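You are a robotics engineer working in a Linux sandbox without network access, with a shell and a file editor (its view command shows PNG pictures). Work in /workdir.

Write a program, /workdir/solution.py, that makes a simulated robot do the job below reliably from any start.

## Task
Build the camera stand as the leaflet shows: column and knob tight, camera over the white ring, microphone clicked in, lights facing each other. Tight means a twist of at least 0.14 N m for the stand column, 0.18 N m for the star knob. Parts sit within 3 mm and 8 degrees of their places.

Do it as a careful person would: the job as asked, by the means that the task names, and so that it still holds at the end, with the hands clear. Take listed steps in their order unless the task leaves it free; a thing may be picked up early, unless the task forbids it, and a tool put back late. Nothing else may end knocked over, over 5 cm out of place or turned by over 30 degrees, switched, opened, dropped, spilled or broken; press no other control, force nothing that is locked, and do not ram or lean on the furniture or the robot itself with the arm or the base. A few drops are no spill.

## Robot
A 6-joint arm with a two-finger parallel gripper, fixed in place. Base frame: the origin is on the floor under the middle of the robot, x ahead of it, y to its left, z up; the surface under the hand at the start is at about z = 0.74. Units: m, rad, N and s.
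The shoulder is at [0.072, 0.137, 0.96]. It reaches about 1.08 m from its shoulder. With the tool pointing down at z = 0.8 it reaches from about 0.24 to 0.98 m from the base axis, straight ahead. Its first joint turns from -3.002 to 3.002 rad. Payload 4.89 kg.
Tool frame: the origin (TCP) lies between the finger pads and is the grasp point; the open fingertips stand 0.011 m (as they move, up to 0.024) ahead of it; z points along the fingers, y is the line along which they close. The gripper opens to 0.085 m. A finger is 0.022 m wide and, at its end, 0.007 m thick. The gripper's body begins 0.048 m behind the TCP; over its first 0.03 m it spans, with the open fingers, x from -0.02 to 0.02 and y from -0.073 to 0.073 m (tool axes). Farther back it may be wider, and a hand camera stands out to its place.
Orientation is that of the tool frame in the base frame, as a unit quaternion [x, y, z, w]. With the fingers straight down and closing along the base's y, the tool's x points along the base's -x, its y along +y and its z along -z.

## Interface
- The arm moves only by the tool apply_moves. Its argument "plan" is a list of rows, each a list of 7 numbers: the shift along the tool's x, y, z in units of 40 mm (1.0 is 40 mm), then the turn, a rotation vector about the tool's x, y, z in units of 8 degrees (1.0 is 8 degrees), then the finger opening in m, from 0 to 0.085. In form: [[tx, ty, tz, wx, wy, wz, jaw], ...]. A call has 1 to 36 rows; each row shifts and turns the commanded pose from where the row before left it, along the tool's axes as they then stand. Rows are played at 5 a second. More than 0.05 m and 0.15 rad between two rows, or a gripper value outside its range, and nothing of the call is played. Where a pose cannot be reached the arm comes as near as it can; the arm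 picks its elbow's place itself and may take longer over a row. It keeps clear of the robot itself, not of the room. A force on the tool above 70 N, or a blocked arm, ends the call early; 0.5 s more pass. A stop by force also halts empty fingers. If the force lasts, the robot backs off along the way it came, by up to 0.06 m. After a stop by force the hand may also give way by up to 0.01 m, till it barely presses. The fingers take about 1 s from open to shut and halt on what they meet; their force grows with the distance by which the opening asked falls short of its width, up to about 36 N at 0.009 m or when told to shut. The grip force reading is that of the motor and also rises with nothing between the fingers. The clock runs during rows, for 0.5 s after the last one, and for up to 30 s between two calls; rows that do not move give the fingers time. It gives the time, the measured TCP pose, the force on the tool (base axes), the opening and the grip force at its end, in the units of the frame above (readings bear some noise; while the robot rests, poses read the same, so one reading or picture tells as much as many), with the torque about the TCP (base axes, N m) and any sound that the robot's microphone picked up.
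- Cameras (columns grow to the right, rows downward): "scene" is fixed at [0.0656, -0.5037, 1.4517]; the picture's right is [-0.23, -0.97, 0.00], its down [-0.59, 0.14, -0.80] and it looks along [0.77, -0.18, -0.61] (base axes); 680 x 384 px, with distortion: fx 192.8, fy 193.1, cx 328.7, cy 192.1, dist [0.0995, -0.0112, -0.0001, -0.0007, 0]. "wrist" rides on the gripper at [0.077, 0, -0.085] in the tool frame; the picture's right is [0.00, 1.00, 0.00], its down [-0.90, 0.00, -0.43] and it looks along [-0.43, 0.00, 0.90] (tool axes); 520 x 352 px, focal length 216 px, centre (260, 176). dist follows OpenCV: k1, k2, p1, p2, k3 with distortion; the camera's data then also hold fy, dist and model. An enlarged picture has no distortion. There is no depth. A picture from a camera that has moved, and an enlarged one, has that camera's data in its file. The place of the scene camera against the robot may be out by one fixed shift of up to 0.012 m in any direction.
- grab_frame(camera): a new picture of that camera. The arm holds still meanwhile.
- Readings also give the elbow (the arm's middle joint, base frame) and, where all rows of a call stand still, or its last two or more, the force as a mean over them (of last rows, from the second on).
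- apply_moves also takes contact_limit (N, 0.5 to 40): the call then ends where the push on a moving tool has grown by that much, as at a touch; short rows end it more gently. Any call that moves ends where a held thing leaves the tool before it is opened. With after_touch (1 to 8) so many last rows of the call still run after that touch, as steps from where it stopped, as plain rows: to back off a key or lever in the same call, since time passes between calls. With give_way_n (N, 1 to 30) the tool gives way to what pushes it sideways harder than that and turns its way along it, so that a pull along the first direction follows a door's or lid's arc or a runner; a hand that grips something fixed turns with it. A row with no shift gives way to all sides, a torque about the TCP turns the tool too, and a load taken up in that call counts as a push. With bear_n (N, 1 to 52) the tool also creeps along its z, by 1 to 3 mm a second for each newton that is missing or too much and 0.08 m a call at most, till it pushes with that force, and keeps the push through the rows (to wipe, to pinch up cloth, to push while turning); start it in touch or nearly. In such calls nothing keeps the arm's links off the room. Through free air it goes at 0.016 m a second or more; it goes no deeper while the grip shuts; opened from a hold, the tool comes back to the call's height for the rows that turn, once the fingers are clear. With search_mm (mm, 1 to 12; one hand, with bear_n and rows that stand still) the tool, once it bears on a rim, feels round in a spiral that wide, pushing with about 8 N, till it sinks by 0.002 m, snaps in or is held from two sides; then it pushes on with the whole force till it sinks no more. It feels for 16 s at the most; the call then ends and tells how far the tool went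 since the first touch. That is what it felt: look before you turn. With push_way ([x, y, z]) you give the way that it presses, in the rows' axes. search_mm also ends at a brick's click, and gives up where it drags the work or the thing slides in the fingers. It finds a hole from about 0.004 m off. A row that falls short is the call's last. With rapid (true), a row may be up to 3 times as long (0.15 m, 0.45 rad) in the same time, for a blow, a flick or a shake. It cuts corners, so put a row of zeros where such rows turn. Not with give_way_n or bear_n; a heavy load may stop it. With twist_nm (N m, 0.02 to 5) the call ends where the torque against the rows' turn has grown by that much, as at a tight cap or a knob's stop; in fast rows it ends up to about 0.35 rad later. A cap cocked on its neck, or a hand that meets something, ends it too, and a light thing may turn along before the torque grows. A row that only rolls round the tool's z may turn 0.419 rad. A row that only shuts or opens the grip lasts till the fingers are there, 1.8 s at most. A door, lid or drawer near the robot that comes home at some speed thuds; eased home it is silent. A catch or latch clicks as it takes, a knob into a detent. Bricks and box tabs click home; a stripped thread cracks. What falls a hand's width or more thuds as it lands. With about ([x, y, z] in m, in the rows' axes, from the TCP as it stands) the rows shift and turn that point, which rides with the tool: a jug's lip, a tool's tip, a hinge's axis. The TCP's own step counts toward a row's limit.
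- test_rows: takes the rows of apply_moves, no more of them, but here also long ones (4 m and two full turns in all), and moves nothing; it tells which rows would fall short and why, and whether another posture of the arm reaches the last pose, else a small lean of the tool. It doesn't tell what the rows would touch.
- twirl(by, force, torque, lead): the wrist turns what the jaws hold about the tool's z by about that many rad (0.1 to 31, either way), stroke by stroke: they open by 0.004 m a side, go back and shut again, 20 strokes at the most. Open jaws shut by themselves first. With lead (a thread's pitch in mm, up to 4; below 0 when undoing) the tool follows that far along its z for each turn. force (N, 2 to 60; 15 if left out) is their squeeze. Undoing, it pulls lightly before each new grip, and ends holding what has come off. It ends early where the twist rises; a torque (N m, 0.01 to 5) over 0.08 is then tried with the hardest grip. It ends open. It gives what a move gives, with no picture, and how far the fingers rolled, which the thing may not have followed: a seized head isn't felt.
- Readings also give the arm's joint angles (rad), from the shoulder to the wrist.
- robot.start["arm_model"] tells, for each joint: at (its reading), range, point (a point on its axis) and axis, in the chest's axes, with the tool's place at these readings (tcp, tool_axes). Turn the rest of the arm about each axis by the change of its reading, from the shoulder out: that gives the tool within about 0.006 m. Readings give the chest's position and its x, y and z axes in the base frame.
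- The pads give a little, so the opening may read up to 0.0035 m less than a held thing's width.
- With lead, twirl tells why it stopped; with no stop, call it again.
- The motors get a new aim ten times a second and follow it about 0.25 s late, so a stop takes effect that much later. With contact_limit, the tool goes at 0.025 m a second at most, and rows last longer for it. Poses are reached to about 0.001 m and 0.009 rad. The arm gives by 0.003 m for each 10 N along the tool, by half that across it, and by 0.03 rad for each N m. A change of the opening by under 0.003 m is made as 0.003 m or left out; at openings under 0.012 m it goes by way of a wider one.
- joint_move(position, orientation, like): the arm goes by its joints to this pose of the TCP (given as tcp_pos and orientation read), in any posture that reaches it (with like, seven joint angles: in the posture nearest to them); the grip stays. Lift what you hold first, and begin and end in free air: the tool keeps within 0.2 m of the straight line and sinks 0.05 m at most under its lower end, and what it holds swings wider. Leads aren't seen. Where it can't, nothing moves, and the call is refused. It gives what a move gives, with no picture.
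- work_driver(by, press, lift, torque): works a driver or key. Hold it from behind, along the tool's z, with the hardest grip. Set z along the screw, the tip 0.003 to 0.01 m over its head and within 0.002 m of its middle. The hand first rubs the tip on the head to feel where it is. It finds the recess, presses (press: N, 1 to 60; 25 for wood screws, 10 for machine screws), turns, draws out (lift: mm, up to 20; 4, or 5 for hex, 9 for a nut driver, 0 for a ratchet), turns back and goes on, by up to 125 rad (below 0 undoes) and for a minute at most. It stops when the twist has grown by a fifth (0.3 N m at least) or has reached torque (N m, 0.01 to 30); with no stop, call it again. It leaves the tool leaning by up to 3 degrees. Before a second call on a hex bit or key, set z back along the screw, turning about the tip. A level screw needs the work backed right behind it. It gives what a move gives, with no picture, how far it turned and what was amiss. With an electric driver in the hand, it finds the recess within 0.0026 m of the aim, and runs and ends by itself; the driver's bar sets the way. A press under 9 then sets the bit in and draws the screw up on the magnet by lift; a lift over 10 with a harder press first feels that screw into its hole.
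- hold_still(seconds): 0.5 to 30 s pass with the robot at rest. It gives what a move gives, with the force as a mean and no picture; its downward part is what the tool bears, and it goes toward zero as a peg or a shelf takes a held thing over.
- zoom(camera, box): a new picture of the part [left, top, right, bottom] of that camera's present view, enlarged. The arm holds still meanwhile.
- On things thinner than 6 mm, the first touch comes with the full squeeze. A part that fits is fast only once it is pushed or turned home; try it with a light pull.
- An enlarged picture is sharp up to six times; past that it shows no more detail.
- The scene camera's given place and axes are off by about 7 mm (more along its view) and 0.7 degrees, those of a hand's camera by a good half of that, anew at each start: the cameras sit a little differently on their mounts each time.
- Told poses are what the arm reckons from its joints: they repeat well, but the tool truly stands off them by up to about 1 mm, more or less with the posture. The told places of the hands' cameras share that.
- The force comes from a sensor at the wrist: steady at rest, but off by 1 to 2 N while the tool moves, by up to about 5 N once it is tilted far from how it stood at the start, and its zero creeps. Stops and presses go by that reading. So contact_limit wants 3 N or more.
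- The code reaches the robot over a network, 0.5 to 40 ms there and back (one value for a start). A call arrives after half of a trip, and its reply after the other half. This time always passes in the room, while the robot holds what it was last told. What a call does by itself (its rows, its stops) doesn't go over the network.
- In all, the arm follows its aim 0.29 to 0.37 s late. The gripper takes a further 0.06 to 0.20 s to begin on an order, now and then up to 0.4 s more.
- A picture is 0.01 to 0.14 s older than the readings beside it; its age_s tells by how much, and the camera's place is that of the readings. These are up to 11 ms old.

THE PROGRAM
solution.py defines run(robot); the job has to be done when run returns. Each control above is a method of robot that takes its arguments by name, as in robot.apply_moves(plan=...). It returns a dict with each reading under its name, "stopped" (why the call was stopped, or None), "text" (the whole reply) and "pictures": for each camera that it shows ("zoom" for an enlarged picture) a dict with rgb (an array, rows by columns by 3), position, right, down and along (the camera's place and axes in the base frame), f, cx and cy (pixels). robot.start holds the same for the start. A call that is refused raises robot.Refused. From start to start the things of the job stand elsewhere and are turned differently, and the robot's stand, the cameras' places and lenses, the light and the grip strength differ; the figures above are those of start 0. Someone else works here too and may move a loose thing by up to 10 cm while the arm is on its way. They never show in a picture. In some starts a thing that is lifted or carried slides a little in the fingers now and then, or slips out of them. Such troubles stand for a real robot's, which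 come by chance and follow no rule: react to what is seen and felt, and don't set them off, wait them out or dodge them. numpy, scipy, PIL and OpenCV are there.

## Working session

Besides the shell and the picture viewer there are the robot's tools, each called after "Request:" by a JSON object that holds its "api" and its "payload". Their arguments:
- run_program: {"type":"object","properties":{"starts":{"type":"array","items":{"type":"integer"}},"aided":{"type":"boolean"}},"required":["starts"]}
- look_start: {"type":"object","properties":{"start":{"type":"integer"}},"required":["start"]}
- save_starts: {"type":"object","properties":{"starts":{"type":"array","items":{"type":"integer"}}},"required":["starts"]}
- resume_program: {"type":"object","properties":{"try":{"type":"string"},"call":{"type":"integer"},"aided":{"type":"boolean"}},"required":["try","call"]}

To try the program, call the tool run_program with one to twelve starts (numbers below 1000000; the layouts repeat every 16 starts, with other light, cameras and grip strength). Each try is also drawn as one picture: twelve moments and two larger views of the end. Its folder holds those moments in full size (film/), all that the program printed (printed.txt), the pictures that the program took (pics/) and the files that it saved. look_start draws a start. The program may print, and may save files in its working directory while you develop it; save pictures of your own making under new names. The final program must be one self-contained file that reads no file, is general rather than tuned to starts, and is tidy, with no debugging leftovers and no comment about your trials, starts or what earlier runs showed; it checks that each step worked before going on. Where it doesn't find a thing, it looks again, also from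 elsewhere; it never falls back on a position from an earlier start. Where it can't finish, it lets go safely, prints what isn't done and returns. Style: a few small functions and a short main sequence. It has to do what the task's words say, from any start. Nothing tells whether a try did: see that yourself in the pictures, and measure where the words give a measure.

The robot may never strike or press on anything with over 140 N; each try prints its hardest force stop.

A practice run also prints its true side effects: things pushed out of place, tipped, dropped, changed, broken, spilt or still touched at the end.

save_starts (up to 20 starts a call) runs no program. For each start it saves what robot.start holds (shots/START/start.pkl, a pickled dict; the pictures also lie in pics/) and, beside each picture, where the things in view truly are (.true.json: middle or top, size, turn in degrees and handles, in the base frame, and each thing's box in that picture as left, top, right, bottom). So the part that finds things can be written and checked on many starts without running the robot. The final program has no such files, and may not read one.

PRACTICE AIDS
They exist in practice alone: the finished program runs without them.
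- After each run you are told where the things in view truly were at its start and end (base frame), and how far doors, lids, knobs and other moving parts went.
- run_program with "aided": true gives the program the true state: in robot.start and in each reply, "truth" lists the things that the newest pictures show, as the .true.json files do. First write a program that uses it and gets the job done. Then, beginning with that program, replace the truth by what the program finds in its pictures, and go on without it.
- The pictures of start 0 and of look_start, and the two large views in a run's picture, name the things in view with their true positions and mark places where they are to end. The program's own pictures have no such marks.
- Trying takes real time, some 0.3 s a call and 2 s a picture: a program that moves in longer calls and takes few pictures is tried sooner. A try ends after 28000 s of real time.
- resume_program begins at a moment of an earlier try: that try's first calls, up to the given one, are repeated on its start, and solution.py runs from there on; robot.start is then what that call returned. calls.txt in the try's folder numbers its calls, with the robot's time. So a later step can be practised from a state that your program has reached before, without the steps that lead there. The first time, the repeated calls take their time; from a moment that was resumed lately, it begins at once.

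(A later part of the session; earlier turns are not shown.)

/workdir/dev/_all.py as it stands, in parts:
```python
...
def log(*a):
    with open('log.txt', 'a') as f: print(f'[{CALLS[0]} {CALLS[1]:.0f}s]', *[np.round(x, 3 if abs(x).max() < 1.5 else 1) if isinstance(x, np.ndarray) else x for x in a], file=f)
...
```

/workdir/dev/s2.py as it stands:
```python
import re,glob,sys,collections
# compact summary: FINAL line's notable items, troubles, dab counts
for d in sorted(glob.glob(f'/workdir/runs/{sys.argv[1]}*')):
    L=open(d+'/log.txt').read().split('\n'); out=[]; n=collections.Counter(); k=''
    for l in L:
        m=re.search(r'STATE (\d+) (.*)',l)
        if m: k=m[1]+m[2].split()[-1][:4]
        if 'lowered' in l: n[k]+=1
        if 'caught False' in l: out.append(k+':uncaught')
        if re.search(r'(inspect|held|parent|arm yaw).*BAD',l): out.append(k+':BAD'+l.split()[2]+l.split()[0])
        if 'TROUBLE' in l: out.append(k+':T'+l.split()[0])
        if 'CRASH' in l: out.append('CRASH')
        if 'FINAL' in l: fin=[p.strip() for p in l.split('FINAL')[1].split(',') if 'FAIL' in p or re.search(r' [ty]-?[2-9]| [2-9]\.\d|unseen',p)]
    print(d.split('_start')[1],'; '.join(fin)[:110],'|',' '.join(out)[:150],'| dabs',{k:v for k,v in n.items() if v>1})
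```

```bash
cd /workdir; python3 dev/s2.py 027; cat > dev/f.sh <<'E'
#!/bin/bash
# f.sh run from to [width] [grep -v pattern]
awk -v a=$2 -v b=$3 '{n=substr($1,2)+0} n>=a && n<=b' /workdir/runs/$1/log.txt | grep -v -E "${5:-found|  <|pressed}" | cut -c1-${4:-150}; echo
E
chmod +x dev/f.sh; dev/f.sh 027_start42 45 420 140 'found|bear_n|pressed|grip |trimmed|twist_nm' | head -60
```

```text
20 washer 2.0 | 2coll:T[141 | dabs {}
21 light 2.3 | 2coll:T[143 5knob:uncaught 5knob:uncaught | dabs {'5knob': 3}
27 washer 1.5 t180 FAIL | 2coll:T[132 4wash:T[304 4wash:BADinspect[363 4wash:T[368 4wash:BADinspect[421 4wash:BADheld[438 4wash:BADinspect[451 | dabs {}
30  | 1colu:BADinspect[66 1colu:T[66 10post:BADheld[611 10post:T[687 10post:BADheld[707 10post:T[784 10post:BADheld[788 11ligh:T[852 | dabs {'10post': 47}
34 arm 2.0; camera 2.4 |  | dabs {}
35  | 4wash:BADinspect[233 4wash:T[233 | dabs {'1colu': 3}
36  | 1colu:T[76 1colu:BADinspect[128 1colu:T[128 1colu:BADinspect[184 1colu:T[184 1colu:BADinspect[238 1colu:T[238 2coll:T[367 2coll:T[430 3arm:T[536 | dabs {}
38  | 1colu:T[79 3arm:T[260 12ligh:T[728 | dabs {}
39  | 4wash:T[217 | dabs {}
41 collar 2.2 |  | dabs {}
42  | 1colu:BADparent[78 1colu:T[78 3arm:T[242 3arm:T[285 3arm:BADinspect[338 3arm:BADheld[353 3arm:T[429 3arm:BADheld[438 3arm:T[461 | dabs {'3arm': 25}
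43  |  | dabs {}
[56 123s] recalibrated [ 3.6 -2.7  3.1  0.5  0.1  0.1]
[56 123s] base base 0.56 err [1.1 1.2 0. ] tilt 0v0 yaw 0.1
[56 123s] ===== STATE 1 stand column
[60 162s]    MOVED camera stand base [0.722, -0.131, 0.76] -92.0 0
[65 167s] inspect stand column 0.65 err [ 0.7 -0.2 -0.1] tilt 90v89 [-0.077 -0.828 -0.25 ]
[69 177s] grasped 0.028 0.028 [ 1.31  1.07 -1.18] [-0.136 -0.008  0.338]
[78 193s] parent base 0.08 err [26.6 -5.8  0. ] tilt 0v0 yaw -0.9 BAD [-2.4  2.  -0.2] -0.0
[78 193s] TROUBLE the base is not where it was
[111 261s] base base 0.56 err [1.1 0.1 0. ] tilt 0v0 yaw -0.2
[120 307s] parent base 0.45 err [ 0.8 -0.2  0. ] tilt 0v0 yaw -0.2 [-0.347 -0.305 -0.129] -0.0
[121 307s] held stand column 0.56 err [0.6 0.3 0.7] tilt 1v1 0 [0.56 0.57 0.58] [-0.607 -0.012 -0.338] [ 0.011 -0.692 -0.01 ]
[125 318s] lowered [-0.3 -0.2  6.8] [ 2.  -0.4 -0.6]
[127 321s] caught True [-0.358  1.346 -0.633] [ 1.9 -0.4 -2.4]
[146 348s] inspect stand column 0.7 err [-0.2  0.2  0.9] tilt 0v0 [ 0.099  0.208 -1.432]
[151 433s]   < {'by': 25, 'force': 30, 'torque': 0.18200000000000002, 'lead': 1.5} force: [-0.6, -0.3, 0.6] | mean force: [-0.58, -0.32, 0.6
[152 484s]   < {'by': 25, 'force': 30, 'torque': 0.18200000000000002, 'lead': 1.5} force: [-0.1, -0.2, 1.1] | mean force: [-0.06, -0.04, 0.9
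[155 491s] tight? True -0.24 0.0297
[169 510s] inspect stand column 0.71 err [ 0.3  0.2 -0.9] tilt 0v0 [ 0.592  0.186 -0.364]
[169 510s] misfit [ 0.621 -0.364  0.   ]
[169 510s] ===== STATE 2 stop collar
[183 536s] inspect stop collar 0.69 err [0.7 0.1 0.6] tilt 16v15 [ 0.168 -0.497 -0.004]
[190 552s] inspect stop collar 0.74 err [0.5 0.4 0.8] tilt 13v15 [-0.186  0.278  0.13 ]
[193 559s] grasped 0.0336 0.034 [ 0.  -0.4  1.6] [ 0.344 -0.025 -0.126]
[203 572s] parent stand column 0.7 err [-0.1  0.5 -0.2] tilt 0v0 [0.136 0.474 0.281] -0.0
[204 572s] held stop collar 0.56 err [1.3 0.6 0.4] tilt 0v2 0 [0.56 0.64 0.65] [-0.118  0.487  0.26 ] [ 0.057  0.543 -0.025]
[208 585s] lowered [-0.987 -0.372  0.226] [ 1.  -0.9  1.7]
[218 598s] inspect stop collar 0.73 err [0.7 0.8 0.6] tilt 0v0 [0.443 0.625 0.052]
[218 598s] misfit [0.306 0.622 0.   ]
[218 598s] ===== STATE 3 camera arm
[229 618s] inspect camera arm 0.74 err [0.6 0.1 0.5] tilt 17v17 yaw 0.3 [-0.448 -0.965  0.439]
[233 629s] grasped 0.0221 0.022 [ 1.49 -0.11  1.09] [ 0.226  0.196 -0.5  ]
[239 645s]    MOVED microphone [0.818, -0.376, 0.759] -82.0 91
[242 648s] parent stand column 0.0 err [-0.2  0.5 -0.5] tilt 0v0 [0. 0. 0.] 0.0
[242 648s] TROUBLE the stand column is not where it was
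[279 720s] base base 0.56 err [0.5 0.2 0. ] tilt 0v0 yaw -0.2
[285 764s] parent stand column 0.0 err [ 0.4  0.5 -0.5] tilt 0v0 [0. 0. 0.] 0.0
[285 764s] TROUBLE the stand column is not where it was
[317 828s] base base 0.56 err [0.9 0.3 0. ] tilt 0v0 yaw -0.2
[323 869s]    MOVED lamp post [0.874, 0.187, 0.799] -90.0 8
[323 869s] held camera arm 0.89 err [0.8 0.  0.7] tilt 0v1 yaw 0.4 0 [0.89 0.89 0.89] [-0.06   0.218  0.006] [-0.033  0.047  0.054]
[326 876s] set down [-0.2 -0.2 16. ] [ 2.  -1.1  1.2]
[332 888s]    MOVED lamp post [0.875, 0.244, 0.798] -89.0 0
[332 888s]    MOVED film light [0.779, 0.273, 0.776] 28.0 0
[332 888s]    MOVED film light [0.921, 0.282, 0.776] 113.0 0
[338 894s] inspect camera arm 0.43 err [-1.1  2.9 -1.2] tilt 0v28 yaw 1.2 BAD [ 5.6 -1.9 -5.5]
[342 905s] grasped 0.0255 0.022 [ 0.1 -0.5  2.3] [-0.126  0.177 -0.146]
[352 926s] parent stand column 0.63 err [ 0.4  0.3 -0.9] tilt 0v0 [-0.583 -0.35  -0.382] -0.0
[353 926s] held camera arm 0.21 err [-1.4 -4.  -1.6] tilt 0v27 yaw 0.8 BAD 0 [0.21 0.22 0.27] [ 0.145  0.085 -0.067] [ 0.026  0.24  -0.034]
[356 937s] lowered [-0.6  0.8 24.9] [-0.6  0.2  0.9]
[358 943s] searched [-2.   0.6 22. ] [-1.1  0.4  2.3]
[361 948s] lowered [-1.2  0.6 23. ] [0.  0.  0.2]
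[364 952s] lowered [-1.   0.6 22.6] [-0.5  0.2  2.1]
[367 957s] lowered [-0.8 -0.  22.7] [-1.2  0.7  1.9]
[370 962s] lowered [-0.9  0.8 22.2] [-2.4 -2.8  6.5]
[374 969s] lowered [-0.6  0.1 12.6] [-0.5 -0.5  0.7]
[376 975s] searched [-1.6 -0.1 10.5] [-0.5 -0.6  4.6]
[379 979s] lowered [-0.2  1.4 12.6] [-3.4 -0.3  1.6]
[382 984s] lowered [-1.3  0.4 11.3] [ 2.4 -1.   7. ]
[385 989s] lowered [ 0.3 -0.3 12.5] [-1.7 -0.1  1.8]
[389 995s] lowered [-1.5 -0.7 10.4] [-0.4 -0.1  3.2]
```

```bash
cd /workdir; wc -l src/*.py dev/x_log.py; cat dev/mk.sh; cat dev/e8.py; cat dev/e10.py; ls runs | tail -15
```

```text
   81 src/a_geom.py
  103 src/b_shape.py
   84 src/c_parts.py
  193 src/d_view.py
  175 src/e_find.py
  142 src/f_arm.py
  143 src/g_plan.py
  254 src/h_work.py
  285 src/i_job.py
   71 dev/x_log.py
 1531 total
#!/bin/bash
# usage: mk.sh [experiment file]
cd /workdir
cat src/*.py dev/x_log.py $1 > solution.py
python3 -c "import ast;ast.parse(open('/workdir/solution.py').read())"
run=harness(build)
def body(w):
    w.held=None; w.arm.aim=w.arm.pose; w.arm.jaw=0.0
    w.arm.follow([raised(0.05)(w.arm.aim)], contact_limit=10)
    w.identify(w.overview(1), caught_on_stand(w))
    for step in STEPS[2:4]: persist(w, mount, step)
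run=harness(body,'025_start38/state_3.pkl')
025_start38
025_start47
026_start38
027_start20
027_start21
027_start27
027_start30
027_start34
027_start35
027_start36
027_start38
027_start39
027_start41
027_start42
027_start43
```

```bash
cd /workdir; cat src/h_work.py
```

```text
# ---------------------------------------------------------------- looking, taking and setting down

SEARCH_ORDER = [MIC_BOARD, POST_BOARD, LEAFLET, ARM, COLUMN, CUBE, LIGHT, LIGHT, KNOB, MIC, COLLAR, WASHER, WEIGHT, POST, POST]
SIDE_STEPS = [[(-80, 0, 0), (-70, 0, -40), (60, 0, -20), (-50, 0, -90), (0, 0, -80)],
              [(x, side * 70, z) for x, z in ((-30, -10), (0, -30), (-50, -60)) for side in (1, -1)]]
SURE = 0.4


class Worker:
    """The robot together with what it knows of the table."""

    def __init__(self, robot):
        self.robot, self.arm = robot, Arm(robot)
        self.room = Thing(ROOM, shift([0.65, -0.15, TABLE]))
        self.built, self.lying, self.doubted = [], [], []
        self.held = self.grip_pose = None

    def around(self, *without):
        return [thing for thing in self.built + self.lying if thing not in (self.held, *without)]

    def obstacles(self, *without):
        return [self.room, *self.around(*without)]

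    def in_hand(self, tool):
        """A list of what the hand holds, as it would stand with the tool at this pose."""
        return [Thing(self.held.kind, tool @ inverse(self.grip_pose))] if self.held else []

    def balls(self):
        """Balls that fill the hand and what it holds."""
        skins = [thing.skin() for thing in self.in_hand(np.eye(4))]
        return np.vstack([hand_balls(self.arm.width), *[np.column_stack([skin, np.full(len(skin), MM)]) for skin in skins]])

    def go(self, goal):
        """Moves through free air."""
        for corner in route(self.arm.aim, goal, self.balls(), self.obstacles()):
            if length(corner - self.arm.aim).max() > 1e-3 and not self.arm.travel(glide(self.arm.aim, corner)):
                reason = self.arm.reply["stopped"]
                self.arm.set_jaw(self.arm.jaw)
                self.check_grip()
                raise Lost(f"the arm was stopped on its way: {reason}")
            self.check_grip()

    def check_grip(self):
        if self.held and self.arm.width < 3 * MM:
            name, self.held = self.held.kind.name, None
            self.arm.follow([raised(0.05)(self.arm.aim)], contact_limit=10)
            raise Lost(f"the {name} slipped out of the fingers")

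    def picture(self, point, radius):
        view = self.arm.picture(point, radius)
        view.held = self.in_hand(self.arm.pose)
        return view

    def look(self, point, eye, radius, heading=None):
        """A picture of a point from the eye, or from as near to it as the hand can come."""
        like = self.arm.aim if heading is None else turn(heading * DEG * Z) @ DOWN
        tools = np.concatenate([viewpoints(point, eye + pull * (HOME + 0.1 * Z - eye)) for pull in np.arange(6) * 0.1])
        costs = np.repeat(np.arange(6), len(tools) // 6) + [length(rotation_between(like, tool)) for tool in tools]
        costs += 100 * ((posture(tools)[0] < 0.1) | (clearance(tools, self.balls(), self.obstacles()) < 0.02))
        if costs.min() > 100:
            raise Trouble("there is no place to look from")
        self.go(tools[costs.argmin()])
        return self.picture(point, radius)

    def find_base(self):
        """Finds the base, and with it how the camera sits on the hand; returns the pictures."""
        for side in (-0.15, -0.15, -0.4, 0.15, -0.15):
            View.mount_error = np.eye(4)
            views = [self.look(np.array([0.65, side, TABLE]), np.array([0.5, side + y, 1.2]), 0.3, 0) for y in (0.1, -0.1)]
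            base = find(BASE, Volume(views, (0.68, -0.1), (0.42, 0.6)), views, [])[0]
            middle = base.pose[:3, 3]
            if base.score > 0.35:
                views = [self.look(middle, middle + [x, y, 0.36], 0.15, heading)
                         for x, y, heading in ((-0.12, 0, 0), (0, 0.1, 90), (0.05, 0, 180), (0, -0.1, -90))]
                spot = carry(calibrate(*base, views), np.array([*WHITE_RING, 18]) * MM)
                views += [self.look(spot, spot + 0.2 * Z, 0.06, heading) for heading in (-90, 90)]
                base.pose = calibrate(*base, views)
                scores = [agreement(*base, [view]) for view in views]
                log('calibrated', base.pose[:3, 3], np.array(scores), me())
                if min(scores) > 0.45:
                    self.built, self.room.pose = [base], shift(middle)
                    return views
        raise Trouble("the base is nowhere to be seen")

    def overview(self, attempt=0):
        """Pictures of the whole table, from other places at each attempt."""
        middle, step = self.room.pose[:3, 3], 0.06 * ((attempt + 1) % 3 - 1)
        sides = np.array([0.45, 0.22, 0, -0.22, -0.45]) + step
        views = [self.look(middle + [-0.04, y, 0], middle + [-0.18 + step, 0.9 * y, 0.42], 0.22, 0) for y in sides]
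        views += [self.look(middle + [0.17, y, 0], middle + [0.11 - step, 0.9 * y, 0.43], 0.22, 180) for y in sides[::-1]]
        return views + [self.look(middle + [0.4, y, 0.05], middle + [0.05, y / 2, 0.42], 0.3, 180) for y in (0.05, -0.3)]

    def take_stock(self):
        """Finds the base and all parts; the wide pictures refine what is known of the camera."""
        near, wide = self.find_base(), self.overview()
        self.built[0].pose = calibrate(*self.built[0], near + wide)
        log('recalibrated', me())
        self.identify(wide)

    def identify(self, views, known=()):
        """Finds everything that is neither built in yet nor known."""
        volume = Volume(views, self.room.pose[:2, 3] + [0.1, 0], (0.44, 0.68))
        self.move_built(find(BASE, volume, views, self.built[1:], [self.built[0].pose])[0].pose)
        check('base', self.built[0])
        wanted, before, self.lying = list(SEARCH_ORDER), self.lying, list(known)
        for thing in self.built[1:] + self.lying:
            wanted.remove(thing.kind)
        for kind in wanted:
            boards = [t for t in self.lying if t.kind is POST_BOARD and kind is POST]
            hints = [board.pose @ shift(np.array([*at, 8]) * MM) for board in boards for at in POST_HOLDERS]
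            tried = find(kind, volume, views, self.around(), hints + [t.pose for t in before if t.kind is kind], self.doubted)
            if tried and tried[0].score > 0.25:
                self.lying.append(tried[0] if kind in FURNITURE else polish(tried[0], views, self.around()))
                check('found', self.lying[-1], [round(float(t.score), 2) for t in tried if length(t.middle - self.lying[-1].middle) > .02][:1])

    def move_built(self, base_pose):
        motion = base_pose @ inverse(self.built[0].pose)
        for thing in self.built:
            thing.pose = motion @ thing.pose

    def close_ups(self, thing, tool, point, radius):
        """Pictures of a thing round a point, from two sides of a tool pose and last from that pose."""
        skin = thing.skin(400)
        near, poses = skin[length(skin - point) < radius], []
        for offsets in SIDE_STEPS:
            tools = tool @ np.array([shift(np.array(offset) * MM) for offset in offsets])
            tools = tools[(posture(tools)[0] > 0.05) & (clearance(tools, self.balls(), self.obstacles()) > 8 * MM)]
            shown = [unhidden(near, (t @ CAMERA_MOUNT)[:3, 3], [(hand_shape(self.arm.width), t), *self.in_hand(t), *self.around(thing)],
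                              2.5 * MM).mean() - 0.03 * k for k, t in enumerate(tools)]
            poses += [tools[np.argmax(shown)]] if shown else []
        views = []
        for pose in [*poses, tool]:
            self.go(pose)
            views.append(self.picture(point, radius))
        return views

    def inspect(self, thing, tool):
        """Measures a thing from close by, ending at this tool pose."""
        views = self.close_ups(thing, tool, thing.middle, thing.shape.radius + 8 * MM)
        seen = polish(thing, views, self.around(thing))
        check('inspect', seen, (seen.middle - thing.middle) / MM)
        if seen.score < SURE or agreement(*seen, views[-1:], self.around(thing), few=0) < 0.5 * seen.score:
            self.doubted.append(Thing(thing.kind, thing.pose))
            raise Lost(f"the {thing.kind.name} is not where it was")
        thing.pose = seen.pose

    def choose_grip(self, thing, goal, rise):
        """How to take a thing: (grip, spin for taking, spin for setting down, the pose to set it down in first or None)."""
        kind, things, grips = thing.kind, self.obstacles(thing), grips_of(thing.kind)
        own = np.array([grip.cost for grip in grips])
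        taking, spins = ratings(kind, thing.pose, things, like=self.arm.aim)
        placing, last_spins = ratings(kind, goal, things, raised(rise))
        placing += [0 if grip.firm else 4 for grip in grips]
        direct = own + taking + placing
        options = [(direct.min(), direct.argmin(), last_spins, None)]
        for stop in stops(kind, kind.rests, self.around(thing), 2) if direct.min() > 2.5 else ():
            setting, stop_spins = ratings(kind, stop, things, raised(0.04))
            first, second = own + taking + setting, min((own + setting + placing).min(), 6 - 2 * stop[2, 2])
            options.append((first.min() + second + 0.5, first.argmin(), stop_spins, stop))
        cost, index, last_spins, stop = min(options, key=lambda option: option[0])
        if not np.isfinite(cost):
            self.doubted.append(Thing(kind, thing.pose))
            raise Lost(f"the {kind.name} can't be gripped where it lies")
        log('grip', kind.name, round(cost, 2), 'direct', round(direct.min(), 2), 'lean', round(np.arccos(-grips[index].poses[0][2, 2]) / DEG), 'stop', None if stop is None else stop[:3, 2:].T.round(3).tolist())
        return grips[index], spins[index], last_spins[index], stop

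    def take(self, thing, goal, rise):
        """Picks a thing up so that it can be put at the goal, setting it down on the way where it has to be gripped anew."""
        for _ in range(4):
            self.arm.set_jaw(0.085)
            grip, spin, _, _ = self.choose_grip(thing, goal, rise)
            for _ in range(2):
                self.inspect(thing, backed_off(thing.pose @ grip.poses[spin]))
                grip, spin, last_spin, stop = self.choose_grip(thing, goal, rise)
                if length(rotation_between(self.arm.aim, thing.pose @ grip.poses[spin])) < 50 * DEG:
                    break
            self.grasp(thing, grip, spin, last_spin)
            if stop is None:
                return
            self.set_down(stop)
        raise Trouble(f"the {thing.kind.name} could not be brought into the right grip")

    def grasp(self, thing, grip, spin, last_spin):
        """Grips a thing and lifts it; one that hangs askew on the stand is set straight first."""
        tool, arm = thing.pose @ grip.poses[spin], self.arm
        loose = [other for other in self.around(thing) if other.kind not in SLABS]
        openings = grip.width + np.array([20, 16, 13, 10]) * MM
        arm.jaw = next((w for w in openings if clearance(tool[None], hand_balls(w), loose)[0] > 2.5 * MM), openings[-1])
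        self.go(backed_off(tool, 0.04))
        if not arm.follow([tool], contact_limit=6) and length(arm.pose[:3, 3] - tool[:3, 3]) > 3 * MM:
            arm.follow([backed_off(tool)])
            raise Lost(f"the fingers met something on the way to the {thing.kind.name}")
        arm.set_jaw(0)
        log('grasped', arm.width, grip.width, arm.force, (inverse(tool) @ arm.pose)[:3, 3] / MM)
        if abs(arm.width - grip.width) > 4 * MM:
            self.let_go(grip.width)
            raise Lost(f"the fingers missed the {thing.kind.name}")
        miss = inverse(tool) @ arm.pose
        self.held, self.grip_pose = thing, grip.poses[last_spin] @ miss @ shift(-miss[1, 3] * Y)
        if thing.pose[2, 3] > TABLE + 0.06 and thing.pose[2, 2] > 0.9:
            arm.follow([turn_about(thing.pose[:3, 3], swing(thing.pose[:3, 2], Z)) @ arm.aim], contact_limit=12)
        self.lift(grip.poses[spin] @ miss)

    def lift(self, grip_pose):
        """Raises the held thing till it is clear of everything."""
        skin = Thing(self.held.kind, self.arm.pose @ inverse(grip_pose)).skin()
        rise = next((r for r in (0.035, 0.05, 0.07) if gaps(skin + r * Z, np.zeros(len(skin)), self.around()) > 6 * MM), 0.07)
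        self.arm.follow([shift(rise * Z) @ self.arm.aim], contact_limit=25)
        self.check_grip()

    def measure_held(self):
        """Sees how the held thing sits in the fingers. One picture tells little, so only a clear slide is believed."""
        thing, = self.in_hand(self.arm.pose)
        view = self.arm.picture(thing.middle, min(thing.shape.radius + 8 * MM, 0.09))
        centre, axes = carry(self.grip_pose, (fingertip(self.arm.width) - 6 * MM) * Z), view.tool[:3, :3]
        step = min(3 * MM / length(thing.shape.skin - centre).max(), 8 * DEG)
        guesses = [shift(-slide * Z) @ turn_about(carry(thing.pose, centre), pivot * axes[:, 1]) @ thing.pose
                   for slide, pivot in product(np.arange(-3, 16, 3) * MM, np.arange(-35 * DEG, 35 * DEG, step))]
        guesses.sort(key=lambda pose: -agreement(thing.shape, pose, [view], width=1.2 * MM))
        firm, loose = ([slide, 0.5 * MM, slide, 0.007, pivot, 0.007] for slide, pivot in ((0.5 * MM, 0.02), (2 * MM, step)))
        tried = [fit(thing.shape, pose, [view], slack, 3 * MM, (), axes, centre)
                 for pose, slack in [(thing.pose, firm), (thing.pose, loose), *[(guess, loose) for guess in guesses[:10]]]]
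        scores = np.array([agreement(thing.shape, pose, [view], width=0.4 * MM) for pose in tried])
        raw = scores.copy()
        scores[:2] = scores[:2] * [1.15, 1] + [0.09, 0.03]
        seen = Thing(thing.kind, tried[scores.argmax()]); seen.score = raw[scores.argmax()]
        check('held', seen, scores.argmax(), np.r_[raw[:2], raw.max()].round(2), (carry(seen.pose, centre) - carry(thing.pose, centre)) @ axes / MM, rotation_between(thing.pose, seen.pose) @ thing.pose[:3, :3].T @ axes / DEG)
        self.grip_pose = inverse(tried[scores.argmax()]) @ view.tool

    def let_go(self, width=0.0):
        """Opens the fingers a little and draws the hand back."""
        for thing in self.in_hand(self.arm.pose):
            self.held.pose, self.held = thing.pose, None
        self.arm.set_jaw(max(self.arm.width, width) + 14 * MM)
        self.arm.follow([backed_off(self.arm.aim)], contact_limit=12)

    def set_down(self, pose):
        self.go(shift(0.035 * Z) @ pose @ self.grip_pose)
        self.measure_held()
        self.go(shift(0.02 * Z) @ pose @ self.grip_pose)
        self.arm.sink((pose @ self.grip_pose)[2, 3] - 8 * MM, 4)
        log('set down', (self.in_hand(self.arm.pose)[0].pose[:3, 3] - pose[:3, 3]) / MM, self.arm.force)
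        self.let_go()

    def put_aside(self):
        """Sets the held thing down in a free place, if need be leaning as it is held."""
        held, = self.in_hand(self.arm.pose)
        for ups in (held.kind.rests, [held.pose[2, :3]]):
            poses = (stops(held.kind, ups, self.around(), 4)[:, None] @ held.kind.turns).reshape(-1, 4, 4)
            costs = rate(poses @ self.grip_pose, self.arm.width, self.obstacles(), raised(0.04)) - 0.5 * poses[:, 2, 2]
            if np.isfinite(costs.min()):
                return self.set_down(poses[costs.argmin()])
        raise Trouble(f"there is no place to put the {held.kind.name}")
```

```bash
cd /workdir; cat src/i_job.py; cat dev/x_log.py
```

```text
# ---------------------------------------------------------------- the leaflet's steps

Thread = namedtuple("Thread", "pitch twist tool_height width")
Step = namedtuple("Step", "kind parent seat depth thread")
THREAD_LENGTH = 6 * MM
DABS = sorted((((1.5 * i + 0.75 * (j % 2)) * MM, 1.3 * j * MM) for i, j in product(range(-4, 5), range(-2, 3))),
              key=lambda dab: np.hypot(dab[0], 1.7 * dab[1]))[:23]


def step(kind, parent, at, height, depth, yaw=0, thread=None):
    """A part goes onto built thing number parent; it sinks by depth from where the two first meet."""
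    return Step(kind, parent, shift(np.array([*at, height]) * MM) @ turn(yaw * DEG * Z), depth * MM, thread)


STEPS = [step(COLUMN, 0, STUD, 25, 12, thread=Thread(1.5, 0.14, 141 * MM, 30 * MM)),
         step(COLLAR, 1, (0, 0), 130, 55),
         step(ARM, 1, (0, 0), 146, 39),
         step(WASHER, 1, (0, 0), 164, 21),
         step(KNOB, 1, (0, 0), 173, 12, thread=Thread(1.25, 0.18, 35 * MM, 42 * MM)),
         step(WEIGHT, 3, PIN, 14, 20),
         step(CUBE, 3, CRADLE, -4, 22),
         step(MIC, 3, JACK, 15, 9),
         step(POST, 0, SOCKETS[0], 18.5, 22.5),
         step(POST, 0, SOCKETS[1], 18.5, 22.5),
         step(LIGHT, 9, (0, 0), 85, 15, yaw=-90),
         step(LIGHT, 10, (0, 0), 85, 15, yaw=90)]


def line_up(worker, step):
    """Brings the held part just over its place, measuring both; returns the tool's pose for the seated part."""
    parent, mouth = worker.built[step.parent], carry(step.seat, step.depth * Z)
    others, above = worker.around(parent), raised(step.depth + 0.02)
    views = worker.close_ups(parent, above(parent.pose @ step.seat @ worker.grip_pose), carry(parent.pose, mouth), 0.04)
    slack = [2 * MM, 2 * MM, 0.7 * MM, 0.002, 0.002, 0.01 if parent.kind in (ARM, POST) else 0.002]
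    pose = fit(*parent, views, slack, 4 * MM, others, centre=mouth)
    score = agreement(parent.shape, pose, views, others)
    seen = Thing(parent.kind, pose); seen.score = score
    check('parent', seen, (carry(pose, mouth) - carry(parent.pose, mouth)) / MM, round(rotation_between(parent.pose, pose)[2] / DEG, 1))
    if score < 0.35:
        raise Lost(f"the {parent.kind.name} is not where it was")
    worker.move_built(shift((carry(pose, mouth) - carry(parent.pose, mouth)) * [1, 1, 0]) @ worker.built[0].pose)
    worker.measure_held()
    seated = pose @ step.seat @ worker.grip_pose
    if rate(seated[None], worker.arm.width, worker.obstacles(), above)[0] > 12:
        raise Trouble(f"the {step.kind.name} doesn't sit in the fingers as it should")
    worker.go(raised(step.depth + 8 * MM)(seated))
    worker.arm.trim(seated, inverse(worker.grip_pose)[:3, 3])
    log('trimmed', ((worker.arm.pose - seated) @ inverse(worker.grip_pose))[:3, 3] / MM)
    return seated


def lower(worker, step, seated):
    """Lowers the held part into its place; where it meets a rim, it is dabbed round about. Tells whether it went in."""
    arm, over, lowest = worker.arm, worker.arm.aim, np.inf
    arm.sounds = ""
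    rest, across = seated[2, 3] + THREAD_LENGTH * bool(step.thread), unit(seated[:3, 1] * [1, 1, 0])
    for forth, side in DABS:
        if forth or side:
            arm.follow([raised(3 * MM)(arm.aim)])
            arm.follow([shift(forth * np.cross(across, Z) + side * across + (arm.aim - over)[2, 3] * Z) @ over], contact_limit=5)
        if arm.sink(min(seated[2, 3] + step.depth, lowest) - 3 * MM, 7, MM):
            arm.sink(rest - 6 * MM, 8)
        log('lowered', (arm.pose - seated)[:3, 3] / MM, arm.force)
        if rest + 3 * MM < arm.height < lowest - 0.7 * MM:
            arm.press(9, give_way_n=2)
            log('searched', (arm.pose - seated)[:3, 3] / MM, arm.force)
        worker.check_grip()
        lowest = min(lowest, arm.height)
        if step.kind is MIC and (arm.height < rest + 5 * MM or "snap" in arm.sounds):
            return click_in(arm)
        if arm.height < rest + 3.5 * MM and (not step.thread or is_caught(arm)):
            arm.ease_off()
            return True
    return False


def is_caught(arm):
    """Feels whether the held part is on its stud: then it can't be moved sideways."""
    low = arm.aim
    arm.follow([raised(1.5 * MM)(low)])
    caught = not arm.follow([arm.aim @ shift(k * 0.5 * MM * Y) for k in range(1, 9)], contact_limit=4)
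    log('caught', caught, (inverse(low) @ arm.pose)[:3, 3] / MM, arm.force)
    arm.follow([raised(1.5 * MM)(low), low])
    return caught


def click_in(arm):
    """Pushes a plug till it is heard to click or holds against a light pull."""
    for force in (18, 24):
        if "snap" not in arm.sounds:
            arm.press(force)
        if "snap" in arm.sounds:
            return True
        pushed, height = arm.aim, arm.height
        arm.follow([raised(k * MM)(pushed) for k in range(1, 6)], contact_limit=6)
        holds = arm.height < height + 1.5 * MM
        log('pull', holds, arm.force, (arm.height - height) / MM)
        arm.follow([pushed])
        if holds:
            return True
    return False


def screw_tight(worker, part, thread):
    """Runs a part down its thread from above, and feels with a last stroke that it is tight."""
    arm = worker.arm
    tools = np.array([part.pose @ turn(k * 15 * DEG * Z) @ shift(thread.tool_height * Z) @ DOWN for k in range(24)])
    tool = tools[np.abs(posture(tools)[1]).argmin()]
    arm.jaw = thread.width + 16 * MM
    worker.go(backed_off(tool, 0.035))
    arm.follow([tool], contact_limit=8)
    for _ in range(5):
        reply = arm.note(worker.robot.twirl(by=25, force=30, torque=1.3 * thread.twist, lead=thread.pitch))
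        arm.aim, arm.jaw = arm.pose, arm.width
        if reply["stopped"] and feels_tight(arm, thread):
            return worker.let_go(thread.width)
    worker.let_go(thread.width)
    raise Trouble(f"the {part.kind.name} doesn't get tight")


def feels_tight(arm, thread):
    arm.follow(glide(arm.aim, arm.aim @ turn(-posture(arm.aim)[1] * Z)))
    before = arm.reply["moment"][2]
    arm.set_jaw(0)
    stopped = not arm.follow([arm.aim @ turn(k * 2.5 * DEG * Z) for k in range(1, 15)], twist_nm=2 * thread.twist)
    log('tight?', stopped, arm.reply['moment'][2] - before, arm.width)
    return abs(arm.width - thread.width) < 4 * MM and (stopped or abs(arm.reply["moment"][2] - before) > 1.3 * thread.twist)


def misfit(part, seat):
    """How far a part stands from its seat: sideways, upwards, and by what angle."""
    offset = part.pose[:3, 3] - seat[:3, 3]
    angle = min(length(rotation_between(pose, seat)) for pose in part.pose @ part.kind.turns)
    if part.kind.spins > 4:
        angle = length(swing(part.pose[:3, 2], Z))
    return length(offset[:2]), offset[2], angle


def is_seated(part, seat, high=0.0):
    sideways, upwards, angle = misfit(part, seat)
    return sideways < 4 * MM and -3.5 * MM < upwards < 3 * MM + high and angle < 8 * DEG


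def mount(worker, step):
    """Does one step of the leaflet, from wherever its part is now."""
    seat = worker.built[step.parent].pose @ step.seat
    parts = [worker.held] if worker.held else [thing for thing in worker.lying if thing.kind is step.kind]
    if not parts:
        raise Lost(f"the {step.kind.name} is nowhere to be seen")
    part = min(parts, key=lambda thing: (not is_seated(thing, seat, THREAD_LENGTH), -thing.middle[2].round(2), -thing.score))
    if worker.held or step.kind is MIC or not is_seated(part, seat, THREAD_LENGTH * bool(step.thread)):
        if not worker.held:
            worker.take(part, seat, step.depth + 0.02)
        if not lower(worker, step, line_up(worker, step)):
            worker.lift(worker.grip_pose)
            raise Trouble(f"the {step.kind.name} didn't go into its place")
        worker.let_go()
        seat = worker.built[step.parent].pose @ step.seat
        if step.thread:
            worker.inspect(part, worker.arm.aim)
    if step.thread and is_seated(part, seat, THREAD_LENGTH):
        part.pose = raised(misfit(part, seat)[1])(seat)
        screw_tight(worker, part, step.thread)
        part.pose = seat
    if step.kind is not MIC:
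        worker.inspect(part, worker.arm.aim)
        log('misfit', np.array(misfit(part, seat)) / [MM, MM, DEG])
        if not is_seated(part, seat):
            raise Trouble(f"the {step.kind.name} doesn't sit in its place")
    part.pose = seat
    worker.lying.remove(part)
    worker.built.append(part)


def measure_arm(worker):
    """Measures how far the camera arm is turned from the white ring."""
    column, beam = worker.built[1], worker.built[3]
    cradle, seat, others = carry(beam.pose, np.array([*CRADLE, 9]) * MM), column.pose @ STEPS[2].seat, worker.around(beam)
    views = [worker.look(cradle, cradle + beam.pose[:3, :3] @ [x, 0, 0.23], 0.07) for x in (-0.06, 0.06)]
    guesses = sorted((beam.pose @ turn(angle * DEG * Z) for angle in np.arange(-30, 31, 1.5)),
                     key=lambda pose: -agreement(beam.shape, pose, views, others, 2 * MM))
    pose = max((fit(beam.shape, pose, views, [0.5 * MM] * 3 + [0.03, 0.03, 0.05], 5 * MM, others, centre=0 * Z) for pose in guesses[:3]),
               key=lambda pose: agreement(beam.shape, pose, views, others))
    seen = Thing(ARM, pose); seen.score = agreement(beam.shape, pose, views, others)
    check('arm yaw', seen, round(rotation_between(seat, pose)[2] / DEG, 2))
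    if agreement(beam.shape, pose, views, others) < SURE:
        raise Lost("the camera arm is not where it was")
    angle = rotation_between(seat, pose)[2]
    beam.pose = seat @ turn(angle * Z)
    for thing, step in zip(worker.built[1:], STEPS):
        if step.parent == 3:
            thing.pose = beam.pose @ step.seat
    return angle


def align_arm(worker):
    """Swings the camera arm over the white ring, with a finger against its cradle."""
    arm, beam, play = worker.arm, worker.built[3], 5 * MM
    for attempt in range(4):
        angle = measure_arm(worker)
        if abs(angle) < (0.8 + 0.5 * attempt) * DEG:
            return
        arm.jaw = 52 * MM + 2 * play
        tools = np.array([beam.pose @ shift(np.array([*CRADLE, 4]) * MM + fingertip(arm.jaw) * Z) @ turn(yaw * DEG * Z) @ DOWN
                          for yaw in (90, 270)])
        tool = tools[rate(tools, 52 * MM, worker.obstacles(), backed_off).argmin()]
        sweep = -angle - np.sign(angle) * play / length(np.array(CRADLE) * MM)
        worker.go(backed_off(tool))
        if arm.follow([tool], contact_limit=5):
            shares = np.linspace(0, 1, int(abs(sweep) / (0.6 * DEG)) + 2)
            arm.follow([turn_about(beam.pose[:3, 3], share * sweep * Z) @ tool for share in shares], contact_limit=6)
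        arm.set_jaw(0.075)
        arm.follow([backed_off(arm.aim)], contact_limit=8)
        beam.pose = beam.pose @ turn(-angle * Z)
    raise Trouble("the camera arm doesn't swing over the white ring")


def caught_on_stand(worker):
    """A list with the next part in it, if that has fallen onto its place and stayed there."""
    for step in STEPS[len(worker.built) - 1:][:1]:
        kind, seat = step.kind, worker.built[step.parent].pose @ step.seat
        middle = carry(seat, kind.shape.middle + step.depth / 2 * Z)
        views = [worker.look(middle, middle + [x, y, 0.25], kind.shape.radius + 0.03) for x, y in ((-0.14, 0.1), (-0.14, -0.1), (0.04, 0))]
        guesses = [raised(rise)(seat) @ turn(yaw * DEG * Z)
                   for rise in np.arange(0, step.depth + 0.012, 4 * MM) for yaw in (range(-28, 29, 4) if kind.spins < ROUND else [0])]
        guesses.sort(key=lambda pose: -agreement(kind.shape, pose, views, worker.built, 2 * MM))
        part = max((polish(Thing(kind, pose), views, worker.built) for pose in guesses[:3]), key=lambda thing: thing.score)
        check('perched', part)
        if part.score > 0.45 and not any(other.kind is kind and alike(kind, part.pose, other.pose) for other in worker.doubted[-1:]):
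            return [part]
    return []


def persist(worker, job, *arguments):
    """Tries a job till it works, looking over the table anew where something was lost."""
    lost = False
    for attempt in range(8):
        try:
            if lost:
                worker.identify(worker.overview(attempt), [worker.held] if worker.held else caught_on_stand(worker))
            if worker.held and attempt % 2 == 0:
                worker.put_aside()
            if attempt and len(worker.built) > 3:
                measure_arm(worker)
            return job(worker, *arguments)
        except (Trouble, worker.robot.Refused) as trouble:
            print(f"Trouble: {trouble}.")
            log('TROUBLE', trouble)
            lost = isinstance(trouble, Lost)
    raise Trouble("the same step failed again and again")


def build(worker):
    if not worker.built:
        worker.take_stock()
    for step in STEPS[len(worker.built) - 1:]:
        dump(worker, str(len(worker.built)) + ' ' + step.kind.name)
        persist(worker, mount, step)
        if step.kind in (WASHER, KNOB, MIC) or step is STEPS[-1]:
            persist(worker, align_arm)


def withdraw(worker):
    """Sets down whatever is still held, and takes the hand clear."""
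    with suppress(Trouble, worker.robot.Refused):
        if worker.held:
            worker.put_aside()
    if worker.held:
        worker.arm.sink(TABLE, 5)
        worker.let_go()
    with suppress(Trouble, worker.robot.Refused):
        worker.go(shift(HOME + 0.08 * Z) @ DOWN)


def run(robot):
    worker = Worker(robot)
    try:
        build(worker)
        print("The camera stand is built.")
    except (Trouble, robot.Refused) as trouble:
        left = [step.kind.name for step in STEPS[max(len(worker.built) - 1, 0):]]
        print(f"Not done: {trouble}. Still to be mounted: {', '.join(left) or 'nothing'}.")
    withdraw(worker)


import json, os, pickle, time
np.set_printoptions(precision=4, suppress=True, linewidth=200)
CALLS = [0, 0.0]; SEEN = {}; LAST = []; TRUE = {}; NOW = ['']
def me(): return np.r_[View.mount_error[:3,3]/MM, Rotation.from_matrix(View.mount_error[:3,:3]).as_rotvec()/DEG].round(2)
def log(*a):
    with open('log.txt', 'a') as f: print(f'[{CALLS[0]} {CALLS[1]:.0f}s]', *[np.round(x, 3 if abs(x).max() < 1.5 else 1) if isinstance(x, np.ndarray) else x for x in a], file=f)
class Spy:
    def __init__(self, robot): self.r = robot; self.start = robot.start; self.Refused = robot.Refused; [SEEN.setdefault(t['name'], []).append(t['centre']) for t in robot.start.get('truth', []) if t['centre'] not in SEEN.get(t['name'], [])]
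    def __getattr__(self, name):
        def call(**kw):
            r = getattr(self.r, name)(**kw); CALLS[0] += 1; CALLS[1] = r.get('time_s', CALLS[1])
            if (r.get('stopped') and 'as much as was asked' not in r['text']) or name == 'twirl' or 'heard' in r or 'bear_n' in kw:
                log('  <', {k: v for k, v in kw.items() if k not in ('plan', 'push_way')}, ' | '.join(l.replace('the force on the tool changed by as much as was asked; the commanded pose now lies on the row\'s line, as far along as the tool got', 'touch') for l in r['text'].split('\n') if not l.startswith(('time_s', 'orientation', 'joint', 'elbow', 'chest', 'truth', 'finger_force', 'tcp', 'moment', 'grip'))))
            if name in ('zoom', 'grab_frame'): LAST[:] = r.get('truth', [])
            for t in r.get('truth', []) if name in ('zoom', 'grab_frame') else []:
                old = SEEN.setdefault(t['name'], []); TRUE[t['name'], tuple(t['centre'])] = (CALLS[0], t)
                if not any(length(np.array(t['centre']) - o) < .004 for o in old):
                    if len(old) >= 1 + (t['name'] in ('lamp post', 'film light')) and t['name'] != NOW[0]: log('   MOVED', t['name'], t['centre'], t.get('yaw'), t.get('tilt'))
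                    old.append(t['centre'])
            return r
        return call
KINDS = {k.name: k for k in list(globals().values()) if isinstance(k, Kind)}
def dump(w, name):
    d = dict(mount=View.mount_error, aim=w.arm.aim, jaw=w.arm.jaw, room=w.room.pose, built=[(t.kind.name, t.pose) for t in w.built], lying=[(t.kind.name, t.pose) for t in w.lying], call=CALLS[0], held=w.held and (w.lying.index(w.held), w.grip_pose))
    pickle.dump(d, open(f'state_{name.split()[0]}.pkl', 'wb')); log('===== STATE', name); NOW[0] = name.split(' ', 1)[-1]
def restore(w, f):
    d = pickle.load(open(f, 'rb')); View.mount_error = d['mount']; w.arm.aim = d['aim']; w.arm.jaw = d['jaw']; w.room.pose = d['room']; CALLS[0] = d['call']
    w.built = [Thing(KINDS[n], p) for n, p in d['built']]; w.lying = [Thing(KINDS[n], p) for n, p in d['lying']]
    if d.get('held'): w.held, w.grip_pose = w.lying[d['held'][0]], d['held'][1]
NAMES = {'base': 'stand base', 'white board': 'white parts', 'cream board': 'cream parts'}
def check(tag, th, *more):
    name = NAMES.get(th.kind.name, th.kind.name); since = CALLS[0] - (1 if tag == 'held' else 45 if tag in ('found', 'base') else 7)
    T = [t for (n, c), (k, t) in TRUE.items() if name in n and k > since and 'yaw' in t]; tilt = np.arccos(np.clip(th.pose[2, 2], -1, 1)) / DEG; err = f'at {th.middle.round(3)} tilt {tilt:.0f}'
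    if T:
        t = min(T, key=lambda t: length(th.middle - t['centre'])); e = (th.middle - t['centre']) / MM
        if th.kind in FURNITURE: e[2] = 0
        dy = (np.arctan2(th.pose[1, 0], th.pose[0, 0]) / DEG - t['yaw'] + 180 / th.kind.spins) % (360 / th.kind.spins) - 180 / th.kind.spins
        err = f"err {e.round(1)} tilt {tilt:.0f}v{t['tilt']}" + (f' yaw {dy:.1f}' if th.kind.spins < 6 and tilt < 30 else '') + (' BAD' if length(e) > 4 or abs(tilt - t['tilt']) > 8 else '')
    log(tag, th.kind.name, round(float(th.score), 2), err, *more)
def final(w):
    b = w.built[0].pose; w.held = None; w.arm.set_jaw(.085); w.look(b[:3, 3] + .1 * Z, b[:3, 3] + [-.12, 0, .48], .22, 0)
    T = [t for t in LAST if 'stand base' in t['name']]
    if not T: return
    B = shift([*T[0]['centre'][:2], TABLE]) @ turn(T[0]['yaw'] * DEG * Z); poses = [b]; out = []
    for st in STEPS:
        p = poses[st.parent] @ st.seat; poses.append(p); m = carry(p, st.kind.shape.middle)
        T = [t for t in LAST if t['name'] == st.kind.name]
        if not T: out.append(st.kind.name + ' unseen'); continue
        t = min(T, key=lambda t: length(m - t['centre'])); e = (t['centre'] - m) / MM; n = st.kind.spins
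        dy = (t['yaw'] - np.arctan2(p[1, 0], p[0, 0]) / DEG + 180 / n) % (360 / n) - 180 / n if n < 6 else 0
        out.append(f"{st.kind.name.split()[-1]} {length(e):.1f}" + (f" dz{e[2]:.1f}" if abs(e[2]) > 1 else '') + (f" y{dy:.0f}" if abs(dy) > 1 else '') + (f" t{t['tilt']}" if t['tilt'] > 1 else '') + (' FAIL' if length(e) > 3.2 or abs(dy) > 6 or t['tilt'] > 6 else ''))
    log('FINAL', ', '.join(out))
def tell(w, *names):
    r = w.robot.grab_frame(camera='scene'); r2 = w.robot.grab_frame(camera='wrist')
    for t in r.get('truth', []) + r2.get('truth', []):
        if any(n in t['name'] for n in names): log('TRUTH', t['name'], t['centre'], t.get('yaw'), t.get('tilt'), t.get('foot_top_z'))
def harness(body, state=None):
    def run(robot):
        import traceback
        robot = Spy(robot)
        if 'wrist' not in robot.start.get('pictures', {}):
            pics = robot.grab_frame(camera='wrist')['pictures']
            robot.start = {**robot.start, **({} if 'tcp_pos' in robot.start else robot.hold_still(seconds=.5)), 'pictures': pics}
        n = CALLS[0]; w = Worker(robot)
        if state: restore(w, '/workdir/runs/' + state); CALLS[0] += n
        try: body(w)
        except Exception: log('CRASH', traceback.format_exc()[-900:])
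        try: withdraw(w); final(w)
        except Exception: log(traceback.format_exc()[-500:])
        log('END', round(time.process_time()), 's cpu')
    return run
```

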